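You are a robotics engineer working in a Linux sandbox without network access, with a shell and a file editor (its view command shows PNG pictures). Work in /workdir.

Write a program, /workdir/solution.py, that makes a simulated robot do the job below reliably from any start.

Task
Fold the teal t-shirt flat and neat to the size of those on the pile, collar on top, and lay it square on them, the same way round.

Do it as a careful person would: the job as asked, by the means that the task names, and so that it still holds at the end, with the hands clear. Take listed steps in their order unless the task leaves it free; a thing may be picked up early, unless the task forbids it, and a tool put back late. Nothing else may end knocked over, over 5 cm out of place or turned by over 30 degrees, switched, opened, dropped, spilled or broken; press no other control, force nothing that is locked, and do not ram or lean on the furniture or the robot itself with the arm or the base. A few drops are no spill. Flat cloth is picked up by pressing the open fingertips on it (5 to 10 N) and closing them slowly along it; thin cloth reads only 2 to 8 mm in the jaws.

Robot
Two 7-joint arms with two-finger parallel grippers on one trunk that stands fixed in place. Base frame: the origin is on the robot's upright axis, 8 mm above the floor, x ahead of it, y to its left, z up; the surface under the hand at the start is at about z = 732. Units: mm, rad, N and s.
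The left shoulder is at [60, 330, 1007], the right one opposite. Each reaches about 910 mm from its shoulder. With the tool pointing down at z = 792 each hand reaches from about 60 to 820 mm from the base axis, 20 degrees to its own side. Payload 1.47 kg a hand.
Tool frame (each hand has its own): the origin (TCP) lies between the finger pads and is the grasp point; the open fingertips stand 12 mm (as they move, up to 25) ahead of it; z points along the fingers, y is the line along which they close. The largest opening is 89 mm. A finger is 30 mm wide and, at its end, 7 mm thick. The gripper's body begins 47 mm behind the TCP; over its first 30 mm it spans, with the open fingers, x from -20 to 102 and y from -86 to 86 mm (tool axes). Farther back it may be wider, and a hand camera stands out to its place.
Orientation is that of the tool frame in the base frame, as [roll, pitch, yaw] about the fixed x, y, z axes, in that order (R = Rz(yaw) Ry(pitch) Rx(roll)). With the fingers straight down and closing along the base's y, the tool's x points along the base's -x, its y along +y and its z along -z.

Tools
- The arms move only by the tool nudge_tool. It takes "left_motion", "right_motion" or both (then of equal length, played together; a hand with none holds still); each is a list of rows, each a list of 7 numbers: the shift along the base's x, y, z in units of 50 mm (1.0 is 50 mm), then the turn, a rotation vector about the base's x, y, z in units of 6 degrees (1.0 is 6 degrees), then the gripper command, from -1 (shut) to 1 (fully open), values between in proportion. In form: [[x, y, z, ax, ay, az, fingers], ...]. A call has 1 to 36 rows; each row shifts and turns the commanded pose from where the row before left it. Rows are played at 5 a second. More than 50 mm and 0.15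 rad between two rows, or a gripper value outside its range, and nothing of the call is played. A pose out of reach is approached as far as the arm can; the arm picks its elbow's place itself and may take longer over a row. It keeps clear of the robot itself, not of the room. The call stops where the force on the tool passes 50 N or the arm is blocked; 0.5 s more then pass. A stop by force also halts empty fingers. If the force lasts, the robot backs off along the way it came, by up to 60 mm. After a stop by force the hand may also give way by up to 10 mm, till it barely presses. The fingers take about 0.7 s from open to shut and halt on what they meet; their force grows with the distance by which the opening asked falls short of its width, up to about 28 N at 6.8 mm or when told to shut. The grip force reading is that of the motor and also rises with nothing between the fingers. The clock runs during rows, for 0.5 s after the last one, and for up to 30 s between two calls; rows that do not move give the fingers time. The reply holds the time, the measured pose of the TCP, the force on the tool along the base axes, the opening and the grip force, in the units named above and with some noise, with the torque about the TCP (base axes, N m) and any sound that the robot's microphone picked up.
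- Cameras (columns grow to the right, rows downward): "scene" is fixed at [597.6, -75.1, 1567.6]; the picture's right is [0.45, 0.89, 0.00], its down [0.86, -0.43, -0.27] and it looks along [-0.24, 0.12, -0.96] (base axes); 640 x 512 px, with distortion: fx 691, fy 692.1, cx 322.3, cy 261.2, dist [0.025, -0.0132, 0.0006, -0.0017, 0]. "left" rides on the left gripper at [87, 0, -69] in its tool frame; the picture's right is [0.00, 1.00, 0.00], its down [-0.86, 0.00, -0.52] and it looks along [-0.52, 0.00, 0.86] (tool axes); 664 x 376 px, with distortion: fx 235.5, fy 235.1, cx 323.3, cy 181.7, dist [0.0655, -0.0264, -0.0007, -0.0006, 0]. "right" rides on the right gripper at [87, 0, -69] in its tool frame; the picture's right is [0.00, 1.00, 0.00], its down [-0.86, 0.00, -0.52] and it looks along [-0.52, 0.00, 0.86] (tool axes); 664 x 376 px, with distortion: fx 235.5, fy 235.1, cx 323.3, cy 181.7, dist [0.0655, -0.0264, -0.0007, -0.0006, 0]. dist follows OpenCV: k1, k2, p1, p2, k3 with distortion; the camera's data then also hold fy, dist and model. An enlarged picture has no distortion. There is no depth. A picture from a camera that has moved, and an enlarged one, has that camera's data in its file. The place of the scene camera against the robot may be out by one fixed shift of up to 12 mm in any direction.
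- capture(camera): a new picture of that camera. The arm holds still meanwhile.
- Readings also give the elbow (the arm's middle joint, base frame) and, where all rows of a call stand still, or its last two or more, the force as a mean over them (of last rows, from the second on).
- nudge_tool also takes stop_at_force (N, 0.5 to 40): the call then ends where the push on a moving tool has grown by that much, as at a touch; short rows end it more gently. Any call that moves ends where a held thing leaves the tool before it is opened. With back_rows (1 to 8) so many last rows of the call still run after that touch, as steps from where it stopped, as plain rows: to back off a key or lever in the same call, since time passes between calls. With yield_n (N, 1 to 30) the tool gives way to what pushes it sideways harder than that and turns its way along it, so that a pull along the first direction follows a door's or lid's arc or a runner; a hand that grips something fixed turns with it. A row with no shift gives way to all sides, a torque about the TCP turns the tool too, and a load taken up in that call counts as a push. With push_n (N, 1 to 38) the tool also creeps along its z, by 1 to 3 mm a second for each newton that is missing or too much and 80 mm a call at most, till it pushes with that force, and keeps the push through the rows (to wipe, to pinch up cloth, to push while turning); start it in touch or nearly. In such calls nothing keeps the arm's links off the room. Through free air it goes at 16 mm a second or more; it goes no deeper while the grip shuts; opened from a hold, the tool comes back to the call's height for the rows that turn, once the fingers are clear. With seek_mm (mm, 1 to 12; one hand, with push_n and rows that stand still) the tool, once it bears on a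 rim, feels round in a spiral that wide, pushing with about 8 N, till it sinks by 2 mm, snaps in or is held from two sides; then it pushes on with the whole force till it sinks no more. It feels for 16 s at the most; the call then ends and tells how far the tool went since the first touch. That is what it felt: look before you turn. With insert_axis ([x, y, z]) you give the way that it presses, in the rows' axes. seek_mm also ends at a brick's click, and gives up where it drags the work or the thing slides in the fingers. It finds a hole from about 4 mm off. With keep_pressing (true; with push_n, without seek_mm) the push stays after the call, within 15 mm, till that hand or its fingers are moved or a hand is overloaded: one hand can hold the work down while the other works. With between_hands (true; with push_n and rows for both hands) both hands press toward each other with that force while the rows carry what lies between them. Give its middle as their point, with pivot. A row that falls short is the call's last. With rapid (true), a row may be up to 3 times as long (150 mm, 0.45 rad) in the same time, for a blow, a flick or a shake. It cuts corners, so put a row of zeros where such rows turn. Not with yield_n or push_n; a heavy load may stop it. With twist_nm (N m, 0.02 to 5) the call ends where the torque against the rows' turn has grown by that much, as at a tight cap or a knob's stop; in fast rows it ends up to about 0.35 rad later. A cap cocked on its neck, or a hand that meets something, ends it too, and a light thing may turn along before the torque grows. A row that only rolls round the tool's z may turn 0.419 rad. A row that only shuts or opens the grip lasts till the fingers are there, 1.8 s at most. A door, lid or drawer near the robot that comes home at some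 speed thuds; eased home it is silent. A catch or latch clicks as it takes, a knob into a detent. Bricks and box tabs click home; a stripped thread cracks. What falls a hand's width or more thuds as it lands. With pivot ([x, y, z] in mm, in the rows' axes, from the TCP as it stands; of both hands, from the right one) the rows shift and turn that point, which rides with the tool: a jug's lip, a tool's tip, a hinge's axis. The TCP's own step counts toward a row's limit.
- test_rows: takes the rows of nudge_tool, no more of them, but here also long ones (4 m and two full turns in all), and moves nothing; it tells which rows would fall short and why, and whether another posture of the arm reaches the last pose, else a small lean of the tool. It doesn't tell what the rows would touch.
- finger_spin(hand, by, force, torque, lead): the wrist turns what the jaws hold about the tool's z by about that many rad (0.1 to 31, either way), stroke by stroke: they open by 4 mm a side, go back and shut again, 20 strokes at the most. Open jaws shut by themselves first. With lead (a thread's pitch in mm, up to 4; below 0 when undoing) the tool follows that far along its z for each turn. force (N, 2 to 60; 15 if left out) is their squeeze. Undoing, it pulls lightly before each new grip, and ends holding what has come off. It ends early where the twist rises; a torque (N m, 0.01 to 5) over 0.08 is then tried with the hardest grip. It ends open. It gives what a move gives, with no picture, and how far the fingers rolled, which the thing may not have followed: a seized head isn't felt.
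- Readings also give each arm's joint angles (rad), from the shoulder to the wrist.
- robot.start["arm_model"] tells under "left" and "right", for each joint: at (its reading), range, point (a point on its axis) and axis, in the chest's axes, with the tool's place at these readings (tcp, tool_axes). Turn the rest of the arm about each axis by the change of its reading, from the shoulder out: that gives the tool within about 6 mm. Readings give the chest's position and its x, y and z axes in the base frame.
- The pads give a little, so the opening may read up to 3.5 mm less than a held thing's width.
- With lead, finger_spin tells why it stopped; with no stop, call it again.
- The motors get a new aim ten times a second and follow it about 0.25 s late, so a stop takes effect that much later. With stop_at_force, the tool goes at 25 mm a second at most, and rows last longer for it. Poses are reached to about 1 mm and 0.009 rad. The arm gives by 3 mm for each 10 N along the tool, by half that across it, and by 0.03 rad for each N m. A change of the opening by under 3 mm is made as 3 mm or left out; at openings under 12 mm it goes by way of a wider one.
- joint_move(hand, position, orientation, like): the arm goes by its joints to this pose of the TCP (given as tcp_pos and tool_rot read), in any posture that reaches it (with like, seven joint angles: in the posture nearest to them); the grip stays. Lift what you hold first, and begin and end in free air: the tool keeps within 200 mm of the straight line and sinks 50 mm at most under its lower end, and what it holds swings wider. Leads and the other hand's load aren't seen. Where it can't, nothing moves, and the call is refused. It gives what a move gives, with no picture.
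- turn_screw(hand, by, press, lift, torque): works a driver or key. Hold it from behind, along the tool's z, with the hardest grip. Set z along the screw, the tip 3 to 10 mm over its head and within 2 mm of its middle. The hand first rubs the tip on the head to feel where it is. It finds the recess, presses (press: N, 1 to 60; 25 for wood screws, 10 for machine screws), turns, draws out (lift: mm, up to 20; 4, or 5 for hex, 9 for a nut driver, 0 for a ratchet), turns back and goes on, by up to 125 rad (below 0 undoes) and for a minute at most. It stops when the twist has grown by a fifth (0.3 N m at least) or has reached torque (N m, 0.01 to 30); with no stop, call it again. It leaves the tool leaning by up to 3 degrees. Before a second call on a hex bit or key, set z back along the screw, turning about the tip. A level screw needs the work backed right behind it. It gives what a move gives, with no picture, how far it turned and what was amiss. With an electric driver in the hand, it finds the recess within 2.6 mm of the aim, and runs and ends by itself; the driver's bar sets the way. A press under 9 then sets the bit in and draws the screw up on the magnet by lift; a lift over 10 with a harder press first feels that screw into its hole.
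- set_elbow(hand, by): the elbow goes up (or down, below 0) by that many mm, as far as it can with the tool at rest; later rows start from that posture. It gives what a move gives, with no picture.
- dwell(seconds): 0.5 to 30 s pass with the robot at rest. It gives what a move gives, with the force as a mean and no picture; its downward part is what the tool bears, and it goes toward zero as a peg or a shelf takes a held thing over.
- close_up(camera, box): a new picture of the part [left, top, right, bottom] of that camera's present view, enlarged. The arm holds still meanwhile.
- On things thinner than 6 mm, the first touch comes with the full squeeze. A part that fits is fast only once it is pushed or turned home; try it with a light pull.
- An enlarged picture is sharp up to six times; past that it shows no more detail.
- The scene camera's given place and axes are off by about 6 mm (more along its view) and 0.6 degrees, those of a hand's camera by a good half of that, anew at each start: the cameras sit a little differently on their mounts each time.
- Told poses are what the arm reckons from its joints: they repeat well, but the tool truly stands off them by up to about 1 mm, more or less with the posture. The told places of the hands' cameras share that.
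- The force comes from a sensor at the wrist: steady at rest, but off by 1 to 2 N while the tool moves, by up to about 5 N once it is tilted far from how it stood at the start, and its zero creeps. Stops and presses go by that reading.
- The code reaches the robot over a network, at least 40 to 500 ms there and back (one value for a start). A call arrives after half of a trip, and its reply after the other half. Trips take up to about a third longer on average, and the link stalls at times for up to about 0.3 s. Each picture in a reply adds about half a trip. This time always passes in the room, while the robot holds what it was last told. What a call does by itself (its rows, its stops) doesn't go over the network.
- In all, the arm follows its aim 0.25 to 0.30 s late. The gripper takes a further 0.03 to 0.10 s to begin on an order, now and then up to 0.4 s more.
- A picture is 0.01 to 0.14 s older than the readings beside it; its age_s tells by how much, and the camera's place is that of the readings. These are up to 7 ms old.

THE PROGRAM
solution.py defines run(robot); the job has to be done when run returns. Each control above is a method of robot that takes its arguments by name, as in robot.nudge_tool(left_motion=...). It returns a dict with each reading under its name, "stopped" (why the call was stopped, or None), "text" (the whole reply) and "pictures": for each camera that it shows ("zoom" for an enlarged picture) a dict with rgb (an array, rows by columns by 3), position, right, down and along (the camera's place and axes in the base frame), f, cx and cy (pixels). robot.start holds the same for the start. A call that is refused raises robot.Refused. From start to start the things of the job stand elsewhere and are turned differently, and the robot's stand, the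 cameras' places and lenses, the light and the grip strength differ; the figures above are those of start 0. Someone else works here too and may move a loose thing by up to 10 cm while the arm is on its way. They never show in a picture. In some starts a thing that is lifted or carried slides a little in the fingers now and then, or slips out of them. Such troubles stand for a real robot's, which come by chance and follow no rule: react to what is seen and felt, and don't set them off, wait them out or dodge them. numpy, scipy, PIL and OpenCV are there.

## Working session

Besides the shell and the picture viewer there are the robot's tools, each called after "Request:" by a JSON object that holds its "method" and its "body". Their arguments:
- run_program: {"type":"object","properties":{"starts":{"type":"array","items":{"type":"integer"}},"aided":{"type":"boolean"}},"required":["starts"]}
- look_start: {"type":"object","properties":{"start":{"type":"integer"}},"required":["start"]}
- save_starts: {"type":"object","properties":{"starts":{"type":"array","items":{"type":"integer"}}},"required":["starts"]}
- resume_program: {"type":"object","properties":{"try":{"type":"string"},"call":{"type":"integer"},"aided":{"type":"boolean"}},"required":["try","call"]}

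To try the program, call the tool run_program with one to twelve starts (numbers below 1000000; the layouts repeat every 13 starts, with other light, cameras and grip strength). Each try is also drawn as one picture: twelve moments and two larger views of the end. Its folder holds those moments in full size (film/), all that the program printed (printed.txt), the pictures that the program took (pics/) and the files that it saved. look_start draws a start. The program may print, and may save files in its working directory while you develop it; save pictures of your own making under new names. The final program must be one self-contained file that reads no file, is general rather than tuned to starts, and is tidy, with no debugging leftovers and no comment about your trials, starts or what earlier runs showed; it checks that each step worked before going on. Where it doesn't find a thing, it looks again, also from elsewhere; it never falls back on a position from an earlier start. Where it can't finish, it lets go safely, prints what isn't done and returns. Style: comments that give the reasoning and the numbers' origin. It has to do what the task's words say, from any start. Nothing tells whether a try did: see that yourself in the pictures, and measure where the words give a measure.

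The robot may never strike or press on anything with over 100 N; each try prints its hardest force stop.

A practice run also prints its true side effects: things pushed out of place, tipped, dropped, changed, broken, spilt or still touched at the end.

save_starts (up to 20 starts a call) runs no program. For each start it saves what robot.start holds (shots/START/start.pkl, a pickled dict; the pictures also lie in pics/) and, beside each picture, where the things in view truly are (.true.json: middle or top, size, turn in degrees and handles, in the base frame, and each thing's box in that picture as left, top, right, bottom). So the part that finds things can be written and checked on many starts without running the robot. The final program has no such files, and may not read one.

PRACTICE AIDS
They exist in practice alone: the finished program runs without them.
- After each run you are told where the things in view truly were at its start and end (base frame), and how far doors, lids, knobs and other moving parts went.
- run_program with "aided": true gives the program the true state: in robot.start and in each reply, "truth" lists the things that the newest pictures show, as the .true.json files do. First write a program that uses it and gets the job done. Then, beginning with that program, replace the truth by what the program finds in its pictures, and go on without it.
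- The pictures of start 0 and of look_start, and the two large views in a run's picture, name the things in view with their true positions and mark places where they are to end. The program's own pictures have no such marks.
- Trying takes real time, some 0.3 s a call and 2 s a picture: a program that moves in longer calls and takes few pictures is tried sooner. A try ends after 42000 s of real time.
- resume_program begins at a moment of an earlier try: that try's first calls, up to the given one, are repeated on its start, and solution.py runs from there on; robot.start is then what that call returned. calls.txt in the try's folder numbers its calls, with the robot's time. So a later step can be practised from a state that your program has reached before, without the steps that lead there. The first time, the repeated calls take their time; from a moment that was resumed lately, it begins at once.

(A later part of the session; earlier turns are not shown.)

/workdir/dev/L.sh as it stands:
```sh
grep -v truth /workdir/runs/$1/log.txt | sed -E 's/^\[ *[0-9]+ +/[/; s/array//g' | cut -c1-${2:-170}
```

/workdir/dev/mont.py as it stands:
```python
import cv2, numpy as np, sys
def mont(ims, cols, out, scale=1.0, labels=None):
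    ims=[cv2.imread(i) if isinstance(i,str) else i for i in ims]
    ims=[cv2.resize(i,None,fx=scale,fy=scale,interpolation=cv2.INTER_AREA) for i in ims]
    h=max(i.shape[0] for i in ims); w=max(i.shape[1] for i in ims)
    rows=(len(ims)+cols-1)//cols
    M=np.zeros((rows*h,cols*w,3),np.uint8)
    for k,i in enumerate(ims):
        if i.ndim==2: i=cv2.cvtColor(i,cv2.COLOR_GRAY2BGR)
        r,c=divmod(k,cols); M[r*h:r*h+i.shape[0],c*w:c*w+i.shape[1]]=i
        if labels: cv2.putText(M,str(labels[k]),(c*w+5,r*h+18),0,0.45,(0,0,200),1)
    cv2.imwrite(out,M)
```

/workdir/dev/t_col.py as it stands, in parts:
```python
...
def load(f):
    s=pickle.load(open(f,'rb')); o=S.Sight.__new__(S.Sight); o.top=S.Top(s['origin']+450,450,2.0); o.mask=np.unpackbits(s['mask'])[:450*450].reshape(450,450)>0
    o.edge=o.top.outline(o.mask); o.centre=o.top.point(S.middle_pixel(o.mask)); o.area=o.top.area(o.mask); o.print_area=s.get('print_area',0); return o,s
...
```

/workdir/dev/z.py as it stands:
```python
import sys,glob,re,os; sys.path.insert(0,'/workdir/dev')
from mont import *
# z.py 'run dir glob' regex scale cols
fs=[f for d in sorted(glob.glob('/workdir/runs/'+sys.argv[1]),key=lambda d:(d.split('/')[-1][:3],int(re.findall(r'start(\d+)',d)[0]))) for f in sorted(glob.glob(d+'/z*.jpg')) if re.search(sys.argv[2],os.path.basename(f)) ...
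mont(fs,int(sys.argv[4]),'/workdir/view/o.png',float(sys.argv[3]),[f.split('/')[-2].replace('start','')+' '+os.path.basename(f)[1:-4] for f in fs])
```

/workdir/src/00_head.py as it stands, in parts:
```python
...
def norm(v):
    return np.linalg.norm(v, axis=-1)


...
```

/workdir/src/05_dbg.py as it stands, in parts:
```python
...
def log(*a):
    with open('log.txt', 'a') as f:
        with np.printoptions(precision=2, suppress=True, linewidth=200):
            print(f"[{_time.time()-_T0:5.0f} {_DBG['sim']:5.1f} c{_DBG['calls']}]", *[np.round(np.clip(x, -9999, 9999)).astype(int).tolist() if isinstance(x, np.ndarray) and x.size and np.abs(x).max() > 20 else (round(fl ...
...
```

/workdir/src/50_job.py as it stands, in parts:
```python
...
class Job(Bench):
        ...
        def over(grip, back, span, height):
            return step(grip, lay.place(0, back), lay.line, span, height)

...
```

View /workdir/view/o.png

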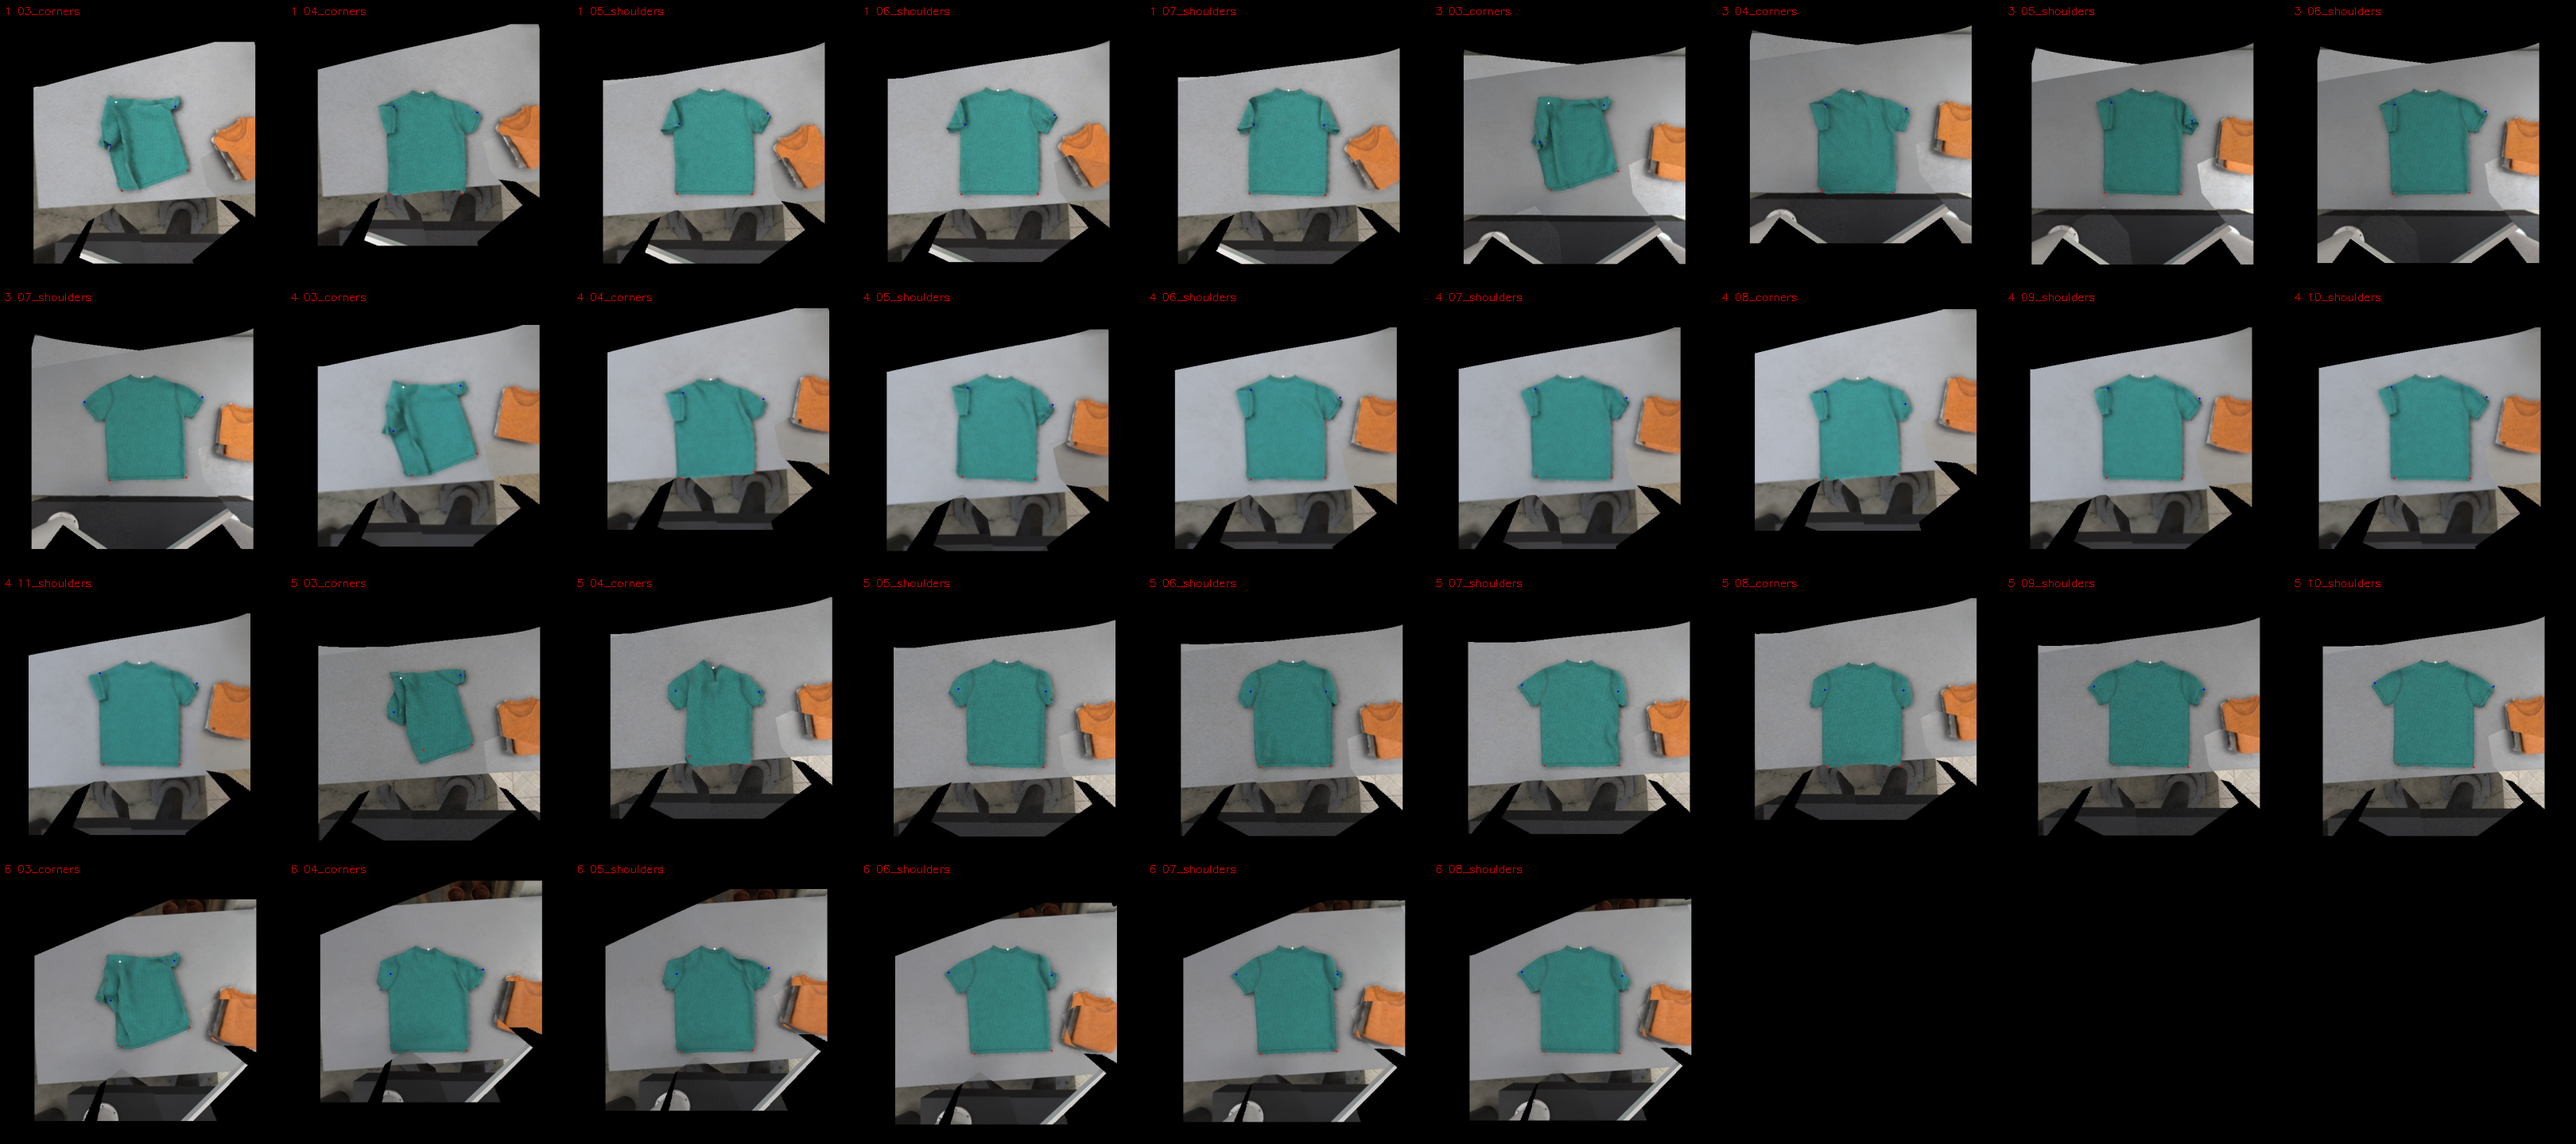

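```bash
cd /workdir && python3 - <<'E'
import sys; sys.path.insert(0,'dev')
from mont import *
fs=['runs/021_start4/z03_corners.jpg','runs/021_start4/z04_corners.jpg','runs/021_start4/z06_shoulders.jpg','runs/021_start1/z05_shoulders.jpg','runs/021_start3/z05_shoulders.jpg','runs/021_start6/z07_shoulders.jpg','runs/021_start5/z05_shoulders.jpg','runs/021_start5/z07_shoulders.jpg','runs/021_start3/z07_shoulders.jpg']
mont(fs,3,'view/o.png',1.0,[f[9:] for f in fs])
E
```

```text
(no output)
```

View /workdir/view/o.png

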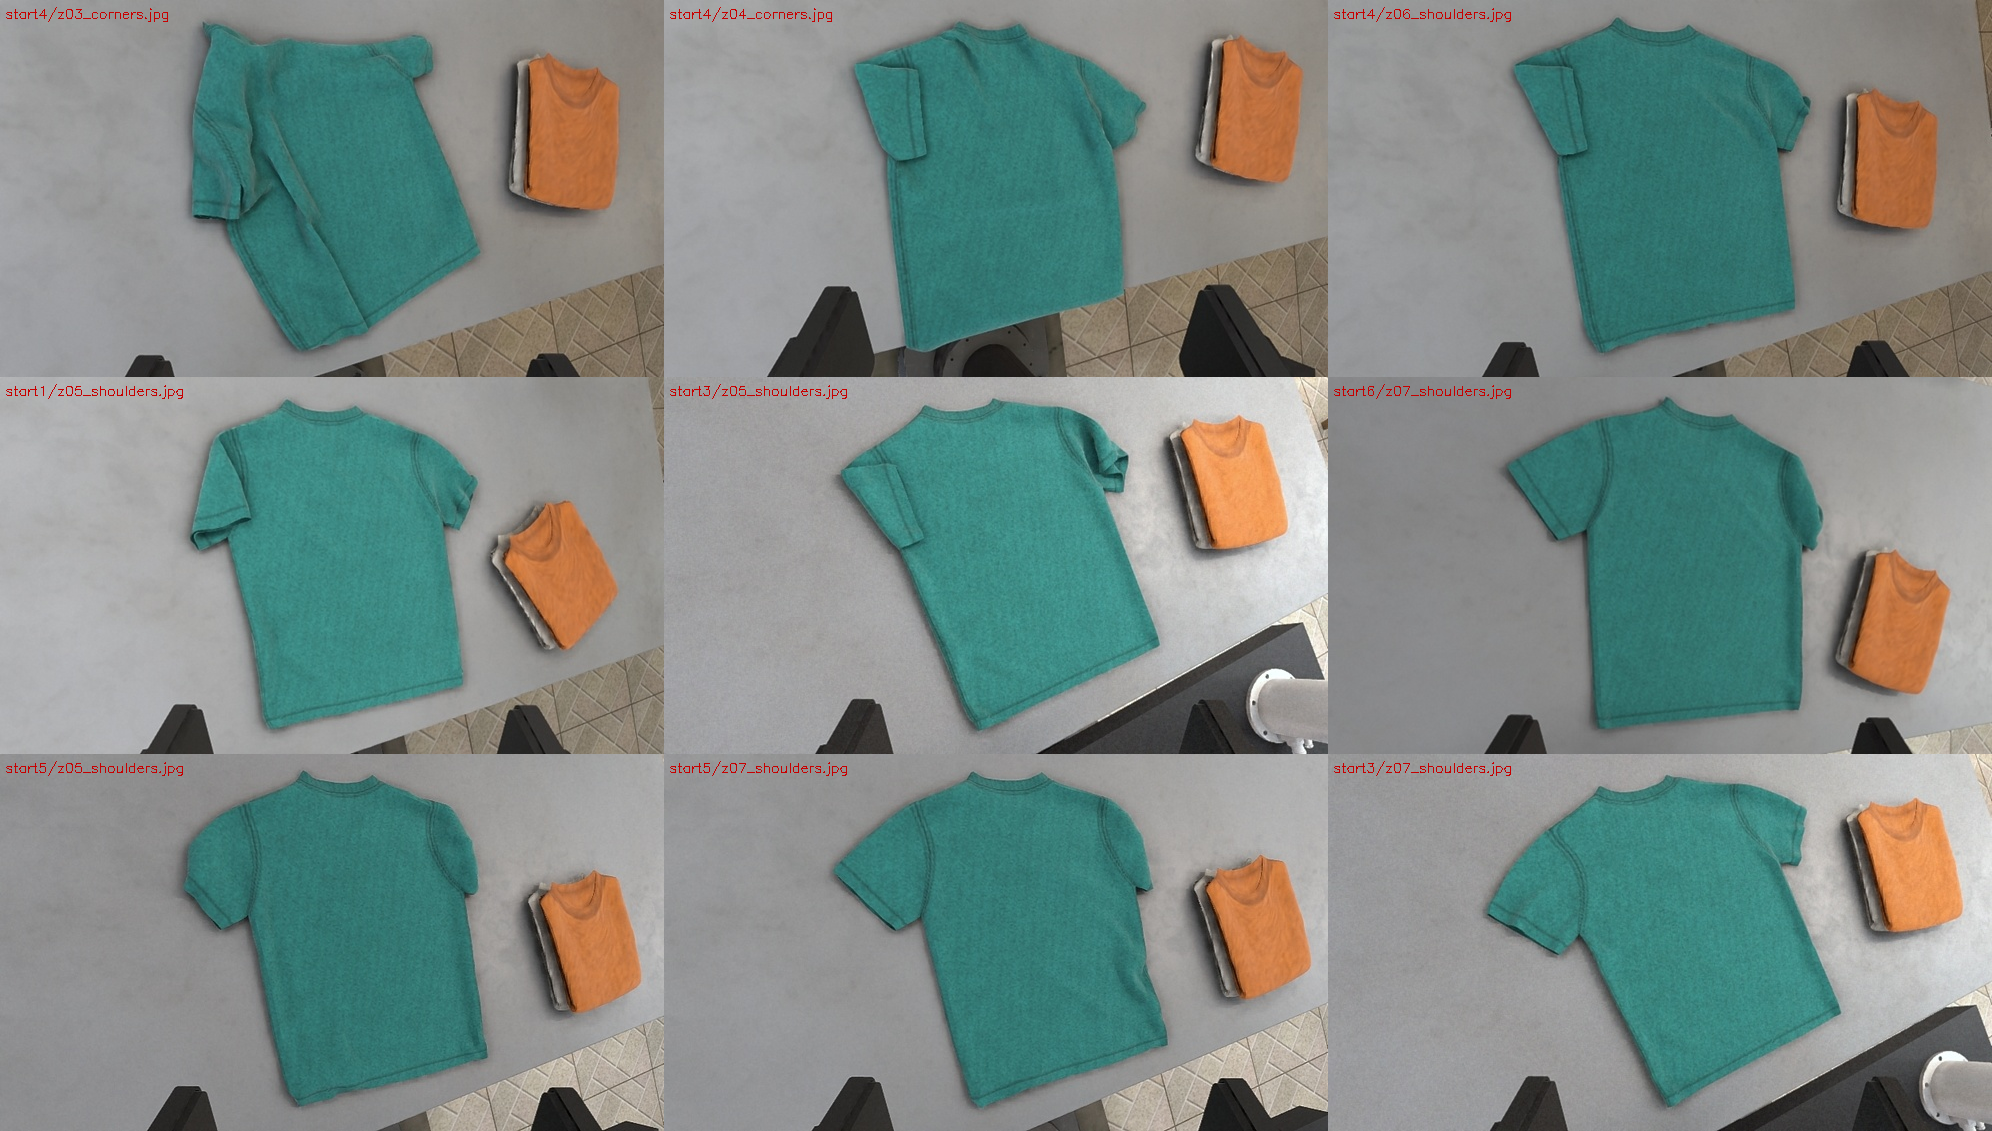

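```bash
cd /workdir && cat dev/tz.py; python3 dev/tz.py '021_*'; grep -h "truth placed" runs/021_start5/log.txt | cut -c1-900; for s in 1 3 4 5 6; do grep -E "\] (lay |span)" runs/021_start$s/log.txt | awk '{printf "%s ", $NF}'; echo; done
```

```text
import sys,re,glob
for d in sys.argv[1:]:
  for f in sorted(glob.glob(f'/workdir/runs/{d}/log.txt'),key=lambda d:int(re.findall(r'start(\d+)',d)[0])):
    out=[]; z=None
    for l in open(f):
        if '] felt' in l and z is None: z=float(l.split()[-1])
        m=re.search(r'truth (\S+) (\{.*)',l)
        if m:
            t=eval(m.group(2)); k=[k for k in t if 'open' in k][0]; out.append(f"{m.group(1)[:6]}:{t['top_z']-(z or 734):.0f}/{t[k]}")
    print(f.split('/')[-2],' '.join(out[2:] if z else out))
021_start0 corner:55/0.7 corner:19/0.92 should:17/0.99 side1:27/0.71 side-1:35/0.49 half:38/0.27 spun:37/0.27 placed:87/0.28
021_start1 corner:50/0.69 corner:20/0.88 should:23/0.94 should:23/0.94 should:26/0.91 side1:33/0.71 side-1:38/0.51 half:36/0.28 spun:37/0.28 placed:93/0.27
021_start3 corner:52/0.69 corner:23/0.88 should:29/0.92 should:19/0.93 should:19/0.97 side1:24/0.74 side-1:32/0.51 half:36/0.27 spun:35/0.27 placed:85/0.25
021_start4 corner:48/0.73 corner:25/0.84 should:22/0.91 should:19/0.92 should:19/0.93 corner:22/0.89 should:21/0.93 should:21/0.93 should:20/0.93
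021_start5 corner:37/0.63 corner:28/0.78 should:29/0.93 should:24/0.91 should:24/0.95 corner:23/0.92 should:26/0.97 should:17/0.99 again:16/0.99 side1:24/0.75 side-1:29/0.51 half:40/0.28 spun:40/0.28 placed:87/0.25
021_start6 corner:44/0.69 corner:25/0.92 should:24/0.91 should:30/0.95 should:31/0.95 should:33/0.94 side1:38/0.73 side-1:36/0.5 half:36/0.27 spun:36/0.27 placed:87/0.25
021_start7 corner:48/0.69 corner:18/0.9 should:23/0.97 side1:27/0.73 side-1:27/0.48 half:45/0.25
021_start8 corner:34/0.58 corner:23/0.82 should:33/0.91 should:33/0.89 corner:21/0.5 corner:57/0.3
021_start9 corner:39/0.67 corner:23/0.88 should:22/0.98 side1:23/0.72 side-1:26/0.49 half:46/0.25
021_start11 corner:26/0.69 corner:27/0.9 should:22/0.97 side1:32/0.7 side-1:31/0.5 half:36/0.28 spun:33/0.28 again:33/0.28 again:33/0.28 again:33/0.28
021_start12 corner:46/0.69 corner:24/0.89 should:19/0.98 side1:32/0.73 side-1:32/0.5 half:34/0.26 spun:33/0.27 placed:88/0.25
021_start13 corner:40/0.6 corner:30/0.89 should:24/0.96 should:24/0.96 side1:24/0.73 side-1:28/0.53 half:39/0.29 spun:41/0.29 placed:92/0.26
[ 3017 274.9 c132] truth placed {'centre': [528.0, -357.0, 790.0], 'corners': [[434.0, -277.0, 782.0], [457.0, -452.0, 783.0], [644.0, -429.0, 773.0], [622.0, -269.0, 793.0]], 'top_z': 818.0, 'own_corners': [[594.0, -312.0, 781.0], [601.0, -387.0, 782.0], [526.0, -309.0, 791.0], [551.0, -397.0, 791.0]], 'lies_open': 0.25, 'neck': [639.0, -352.0, 774.0]}
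230.95 275.45 241.22 292.56 226.37 272.28 230.44 250.33 232.28 248.41 
228.76 271.34 234.63 279.23 226.5 267.23 295.12 319.35 294.96 315.62 
229.68 279.32 243.38 294.89 228.5 278.81 308.61 348.19 311.97 339.45 261.2 300.48 310.03 342.11 311.8 339.33 311.99 337.28 
227.58 275.95 177.72 207.18 222.42 282.42 230.39 249.83 230.37 248.82 261.26 291.61 300.42 323.89 302.48 328.42 
227.59 276.09 236.66 273.61 226.61 220.71 268.37 230.45 252.24 230.55 250.75 
```

```bash
cd /workdir && python3 dev/z.py '021_*' 'side-1|half' 0.6 4
```

```text
(no output)
```

View /workdir/view/o.png

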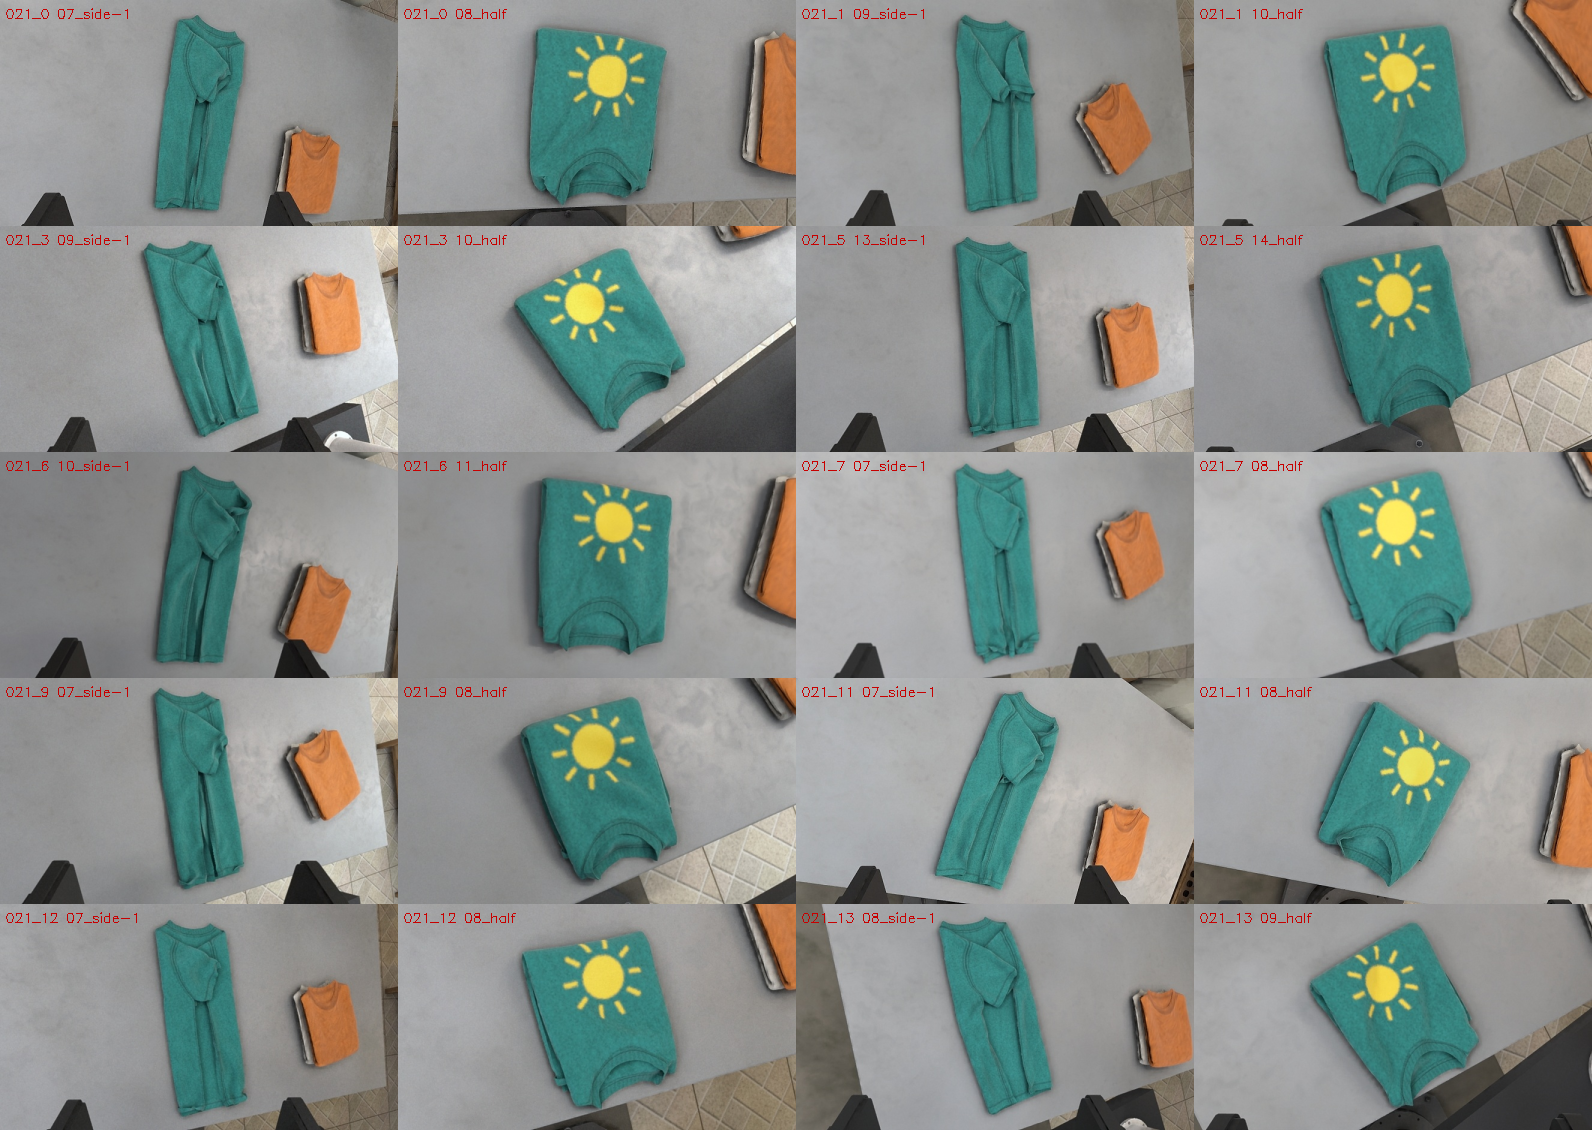

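```bash
cd /workdir && python3 - <<'E'
import sys,glob; sys.path.insert(0,'dev')
from mont import *
fs=[]
for s in (1,3,5,6,12,13):
    fs+=glob.glob(f'runs/021_start{s}/z*_spun.jpg')+glob.glob(f'runs/021_start{s}/z*_placed.jpg')+glob.glob(f'runs/021_start{s}/z*_xside.jpg')
ims=[cv2.imread(f)[:,120:544] for f in fs]
mont(ims,6,'view/o.png',0.8,[f[9:] for f in fs])
E
ls runs/021_start5 runs/021_start5/film
```

```text
runs/021_start5:
calls.txt
film
film.png
log.txt
over.pkl
pics
printed.txt
s02.pkl
s03.pkl
s04.pkl
s05.pkl
s06.pkl
s07.pkl
s08.pkl
s09.pkl
s10.pkl
s11.pkl
s12.pkl
s13.pkl
s14.pkl
s15.pkl
s16.pkl
solution.py
v01_table.jpg
v02_heap.jpg
v03_corners.jpg
v04_corners.jpg
v05_shoulders.jpg
v06_shoulders.jpg
v07_shoulders.jpg
v08_corners.jpg
v09_shoulders.jpg
v10_shoulders.jpg
v11_again.jpg
v12_side1.jpg
v13_side-1.jpg
v14_half.jpg
v15_spun.jpg
v16_placed.jpg
z02_heap.jpg
z03_corners.jpg
z04_corners.jpg
z05_shoulders.jpg
z06_shoulders.jpg
z07_shoulders.jpg
z08_corners.jpg
z09_shoulders.jpg
z10_shoulders.jpg
z11_again.jpg
z12_side1.jpg
z13_side-1.jpg
z14_half.jpg
z15_spun.jpg
z16_placed.jpg
z16_xside.jpg

runs/021_start5/film:
00_0s.png
01_19s.png
02_40s.png
03_54s.png
04_75s.png
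05_96s.png
06_120s.png
07_150s.png
08_177s.png
09_201s.png
10_238s.png
11_280s.png
```

View /workdir/view/o.png

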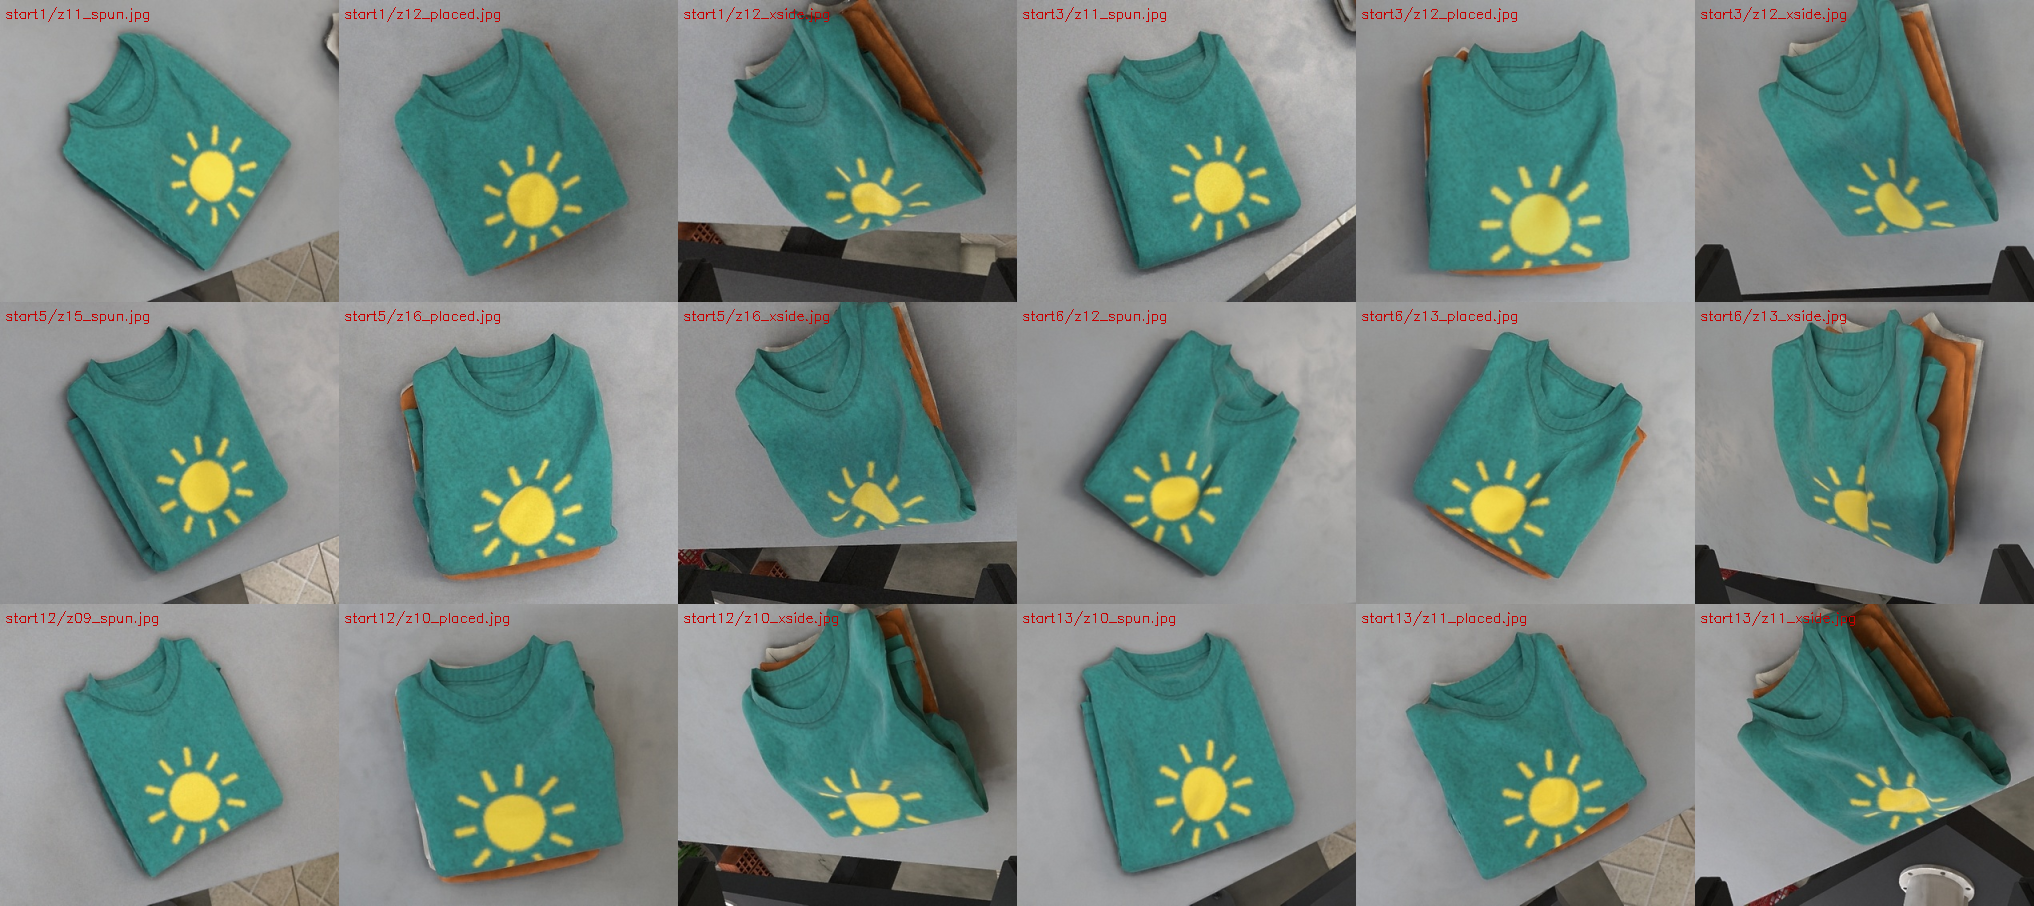

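```bash
cd /workdir && cat > dev/tp.py <<'E'
import sys,re,glob,numpy as np
np.set_printoptions(precision=0,suppress=True,linewidth=200)
for f in sorted(glob.glob(f'/workdir/runs/{sys.argv[1]}/log.txt'),key=lambda d:int(re.findall(r'start(\d+)',d)[0])):
    z=None
    for l in open(f):
        if '] felt' in l and z is None: z=float(l.split()[-1])
        m=re.search(r'truth ('+sys.argv[2]+r') (\{.*)',l)
        if m:
            t=eval(m.group(2)); c=np.array(t['centre']); n=np.array(t['neck']); a=(n-c)[:2]; a/=np.linalg.norm(a); R=np.array([[a[1],-a[0],0],[a[0],a[1],0],[0,0,1]])
            o=lambda p:((np.array(p)-[c[0],c[1],z or 734])@R.T).round().astype(int).tolist()
            print(f.split('/')[-2][9:],m.group(1)[:5],'cz',int(c[2]-(z or 734)),'top',int(t['top_z']-(z or 734)),'neck',o(n)[1:],'cor',*sorted(o(t['corners']),key=lambda p:(p[1]>0,p[0])),'hem',*o(t['own_corners'][:2]))
E
python3 dev/tp.py '021_*' 'spun|placed'; bash dev/L.sh 021_start11 260 | tail -32 | head -18;  bash dev/L.sh 021_start0 200 | tail -22 | head -14
```

```text
0 spun cz 12 top 37 neck [116, 1] cor [-94, -89, 6] [83, -98, 11] [-73, 106, 17] [77, 111, 6] hem [-23, 79, 10] [14, 77, 11]
0 place cz 55 top 87 neck [131, 43] cor [-73, -98, 19] [82, -94, 48] [-73, 116, 59] [77, 127, 53] hem [-22, 86, 42] [-63, -83, 1]
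1 spun cz 12 top 37 neck [122, 1] cor [-78, -104, 15] [102, -81, 29] [-94, 96, 16] [68, 123, 1] hem [-30, 81, 11] [24, 85, 10]
1 place cz 58 top 93 neck [116, 43] cor [-83, -92, 53] [103, -78, 55] [-91, 93, 45] [71, 116, 42] hem [-36, 74, 49] [26, 77, 52]
3 spun cz 13 top 35 neck [113, 2] cor [-83, -104, 9] [100, -88, 10] [-88, 100, 15] [66, 127, 12] hem [-38, 80, 9] [12, 84, 16]
3 place cz 57 top 85 neck [112, 44] cor [-87, -92, 65] [101, -76, 62] [-84, 102, 62] [67, 123, 46] hem [-37, 80, 51] [7, 69, 56]
5 spun cz 12 top 39 neck [118, 2] cor [-87, -96, 21] [93, -86, 10] [-84, 109, 14] [79, 118, 3] hem [-35, 78, 9] [42, 80, 9]
5 place cz 58 top 86 neck [111, 43] cor [-84, -90, 51] [92, -75, 52] [-84, 98, 62] [77, 113, 42] hem [-42, 68, 50] [33, 72, 51]
6 spun cz 12 top 35 neck [118, 9] cor [-82, -96, 17] [91, -94, 4] [-88, 101, 24] [68, 118, 22] hem [-19, 98, 16] [32, 91, 9]
6 place cz 57 top 86 neck [110, 43] cor [-86, -91, 53] [92, -86, 59] [-89, 97, 64] [72, 107, 60] hem [-18, 92, 49] [39, 80, 50]
11 spun cz 12 top 32 neck [124, 2] cor [-91, -90, 23] [91, -98, 12] [-40, 137, 32] [84, 111, 8] hem [-32, 80, 9] [32, 80, 9]
12 spun cz 12 top 32 neck [108, 2] cor [-92, -96, 17] [84, -103, 23] [-77, 114, 9] [81, 108, 11] hem [-20, 92, 14] [50, 82, 9]
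12 place cz 58 top 87 neck [101, 43] cor [-91, -84, 48] [85, -95, 51] [-83, 102, 44] [83, 99, 53] hem [-26, 84, 50] [51, 71, 49]
13 spun cz 11 top 40 neck [119, 2] cor [-82, -109, 16] [100, -86, 14] [-94, 102, 11] [68, 129, 10] hem [-31, 75, 7] [17, 87, 9]
13 place cz 57 top 91 neck [109, 43] cor [-97, -87, 58] [99, -73, 60] [-89, 104, 58] [69, 116, 48] hem [-26, 74, 49] [24, 69, 51]
[187.3 c80] size [187, 235] 4.07 2852.0 0.89
[187.3 c80] packet 234.69 186.0 -6.82
[187.3 c81] grips 0.73 [('right', 18, 0, 14), ('left', 18, 0, 14)]
[192.3 c82]   r 15 [459, 169, 843] w 50.8 F [ 0.4  0.1 -0.4] q [ 3.1 -1.3 -1.6  1.5 -1.2  1.3  1.1] SHORT [-21, -61, 97] 0.02
[192.3 c82]   l 15 [398, 350, 834] w 51.7 F [ 0.2 -0.1 -0.1] q [ 0.  -0.3 -0.2  2.7  0.3  0.7 -0.1] SHORT [-49, 21, 87] 0.0
[192.3 c82]    ! right hand out of reach, approached as far as the arm can: row 4 (row 4: joint 1 at its end (1 is at the shoulder); short by 9.0 mm and 0.017 rad)
[192.3 c82] setback an arm fell short
[194.6 c83]   l 5 [398, 350, 866] w 35.3 F [ 0.  -0.2 -0.2] q [-0.  -0.4 -0.2  2.7  0.2  0.8 -0. ] SHORT [0, 0, -57] 0.0
[194.6 c83]   r 5 [460, 168, 864] w 35.3 F [-0.2  0.1 -0.5] q [ 3.1 -1.3 -1.6  1.5 -1.2  1.3  1.1] SHORT [1, -1, -59] 0.0
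[194.6 c83]    ! right hand out of reach, approached as far as the arm can: row 3 (row 3: joint 1 at its end (1 is at the shoulder); short by 7.0 mm and 0.0 rad)
[196.7 c84]   l 4 [354, 406, 1155] w 88.7 F [ 0.2 -0.3  0.2] q [-0.2 -0.9 -0.2  2.3  0.2  1.4  0.1]
[196.7 c84]   r 4 [366, 79, 1137] w 88.7 F [-0.1  0.1 -0.4] q [ 2.4 -1.2 -0.9  2.2 -1.3  1.2  0.9]
[196.7 c86] look again 39244.0 2796.0 True
[196.7 c87] size [188, 236] 4.09 2796.0 0.89
[196.7 c87] packet 235.41 184.0 -6.5
[196.7 c88] grips 0.73 [('right', 17, 0, 14), ('left', 17, 0, 14)]
[200.8 c89]   r 15 [458, 170, 842] w 50.4 F [-0.1  0.1 -0.3] q [ 3.1 -1.4 -1.6  1.5 -1.3  1.3  1.1] SHORT [-21, -59, 96] 0.02
[200.8 c89]   l 15 [396, 348, 835] w 49.7 F [ 0.1 -0.5  0. ] q [ 0.  -0.3 -0.2  2.7  0.3  0.7 -0.1] SHORT [-50, 21, 89] 0.0
[159.1 c70] spin left [477, 110] [512, 111] 11.26
[167.4 c71]   l 33 [439, 269, 1135] w 88.7 F [-0.4  0.1 -0.9] q [ 0.4 -0.8 -0.3  2.4  0.1  1.   0.1]
[167.4 c71]   r 33 [446, -65, 1128] w 88.7 F [-0.7  0.6 -0.2] q [ 0.1 -0.6  0.3  2.3  0.6  0.8 -0.3]
[167.4 c73] look spun 37232.0 2552.0 True
[167.4 c74] size [186, 226] 6.03 2552.0 0.88
[167.4 c74] packet 226.41 175.0 7.6
[167.4 c75] grips 1.01 [('right', -19, 0, 14), ('left', -19, 0, 14)]
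[173.1 c76]   r 14 [548, 56, 740] w 6.5 F [-1.5 -1.9  7.5] q [ 0.2  0.7  0.4  1.8 -0.3  0.5  1.1]
[173.1 c76]   l 14 [583, 154, 739] w 7.8 F [0.8 1.3 5.7] q [ 0.6  0.6 -0.4  1.8  0.7  0.8 -0.6]
[179.1 c77]   r 22 [319, -271, 970] w 5.9 F [-0.2  0.2 -0.3] q [ 0.  -0.8 -0.   2.7  0.2  1.3  0.2]
[179.1 c77]   l 22 [340, -163, 970] w 6.8 F [-0.3 -0.3 -0.8] q [1.  0.2 0.  1.8 0.2 1.  0.7]
[184.2 c80]   r 13 [494, -306, 787] w 5.9 F [-0.2  0.   0.7] q [ 0.   0.1 -0.1  2.4  0.4  0.6 -0.2]
[184.2 c80]   l 13 [516, -198, 788] w 6.8 F [-0.2  0.2  1. ] q [ 0.8  0.8 -0.   1.3  0.3  0.9  0.4]
[187.8 c81]   r 10 [392, -388, 1140] w 88.3 F [-0.7  0.1 -0.3] q [-0.1 -0.8 -0.2  2.3  0.2  1.2  0.1]
```

```bash
cd /workdir && python3 - <<'E'
import sys,glob,pickle; sys.path.insert(0,'dev')
from mont import *
ims=[];lab=[]
for s in (0,1,3,5,12,13):
    d=pickle.load(open(f'runs/021_start{s}/over.pkl','rb'))
    for p in d['pics']: ims.append(p['rgb'][...,::-1].copy()); lab.append(str(s))
mont(ims,4,'view/o.png',0.7,lab)
E
```

```text
(no output)
```

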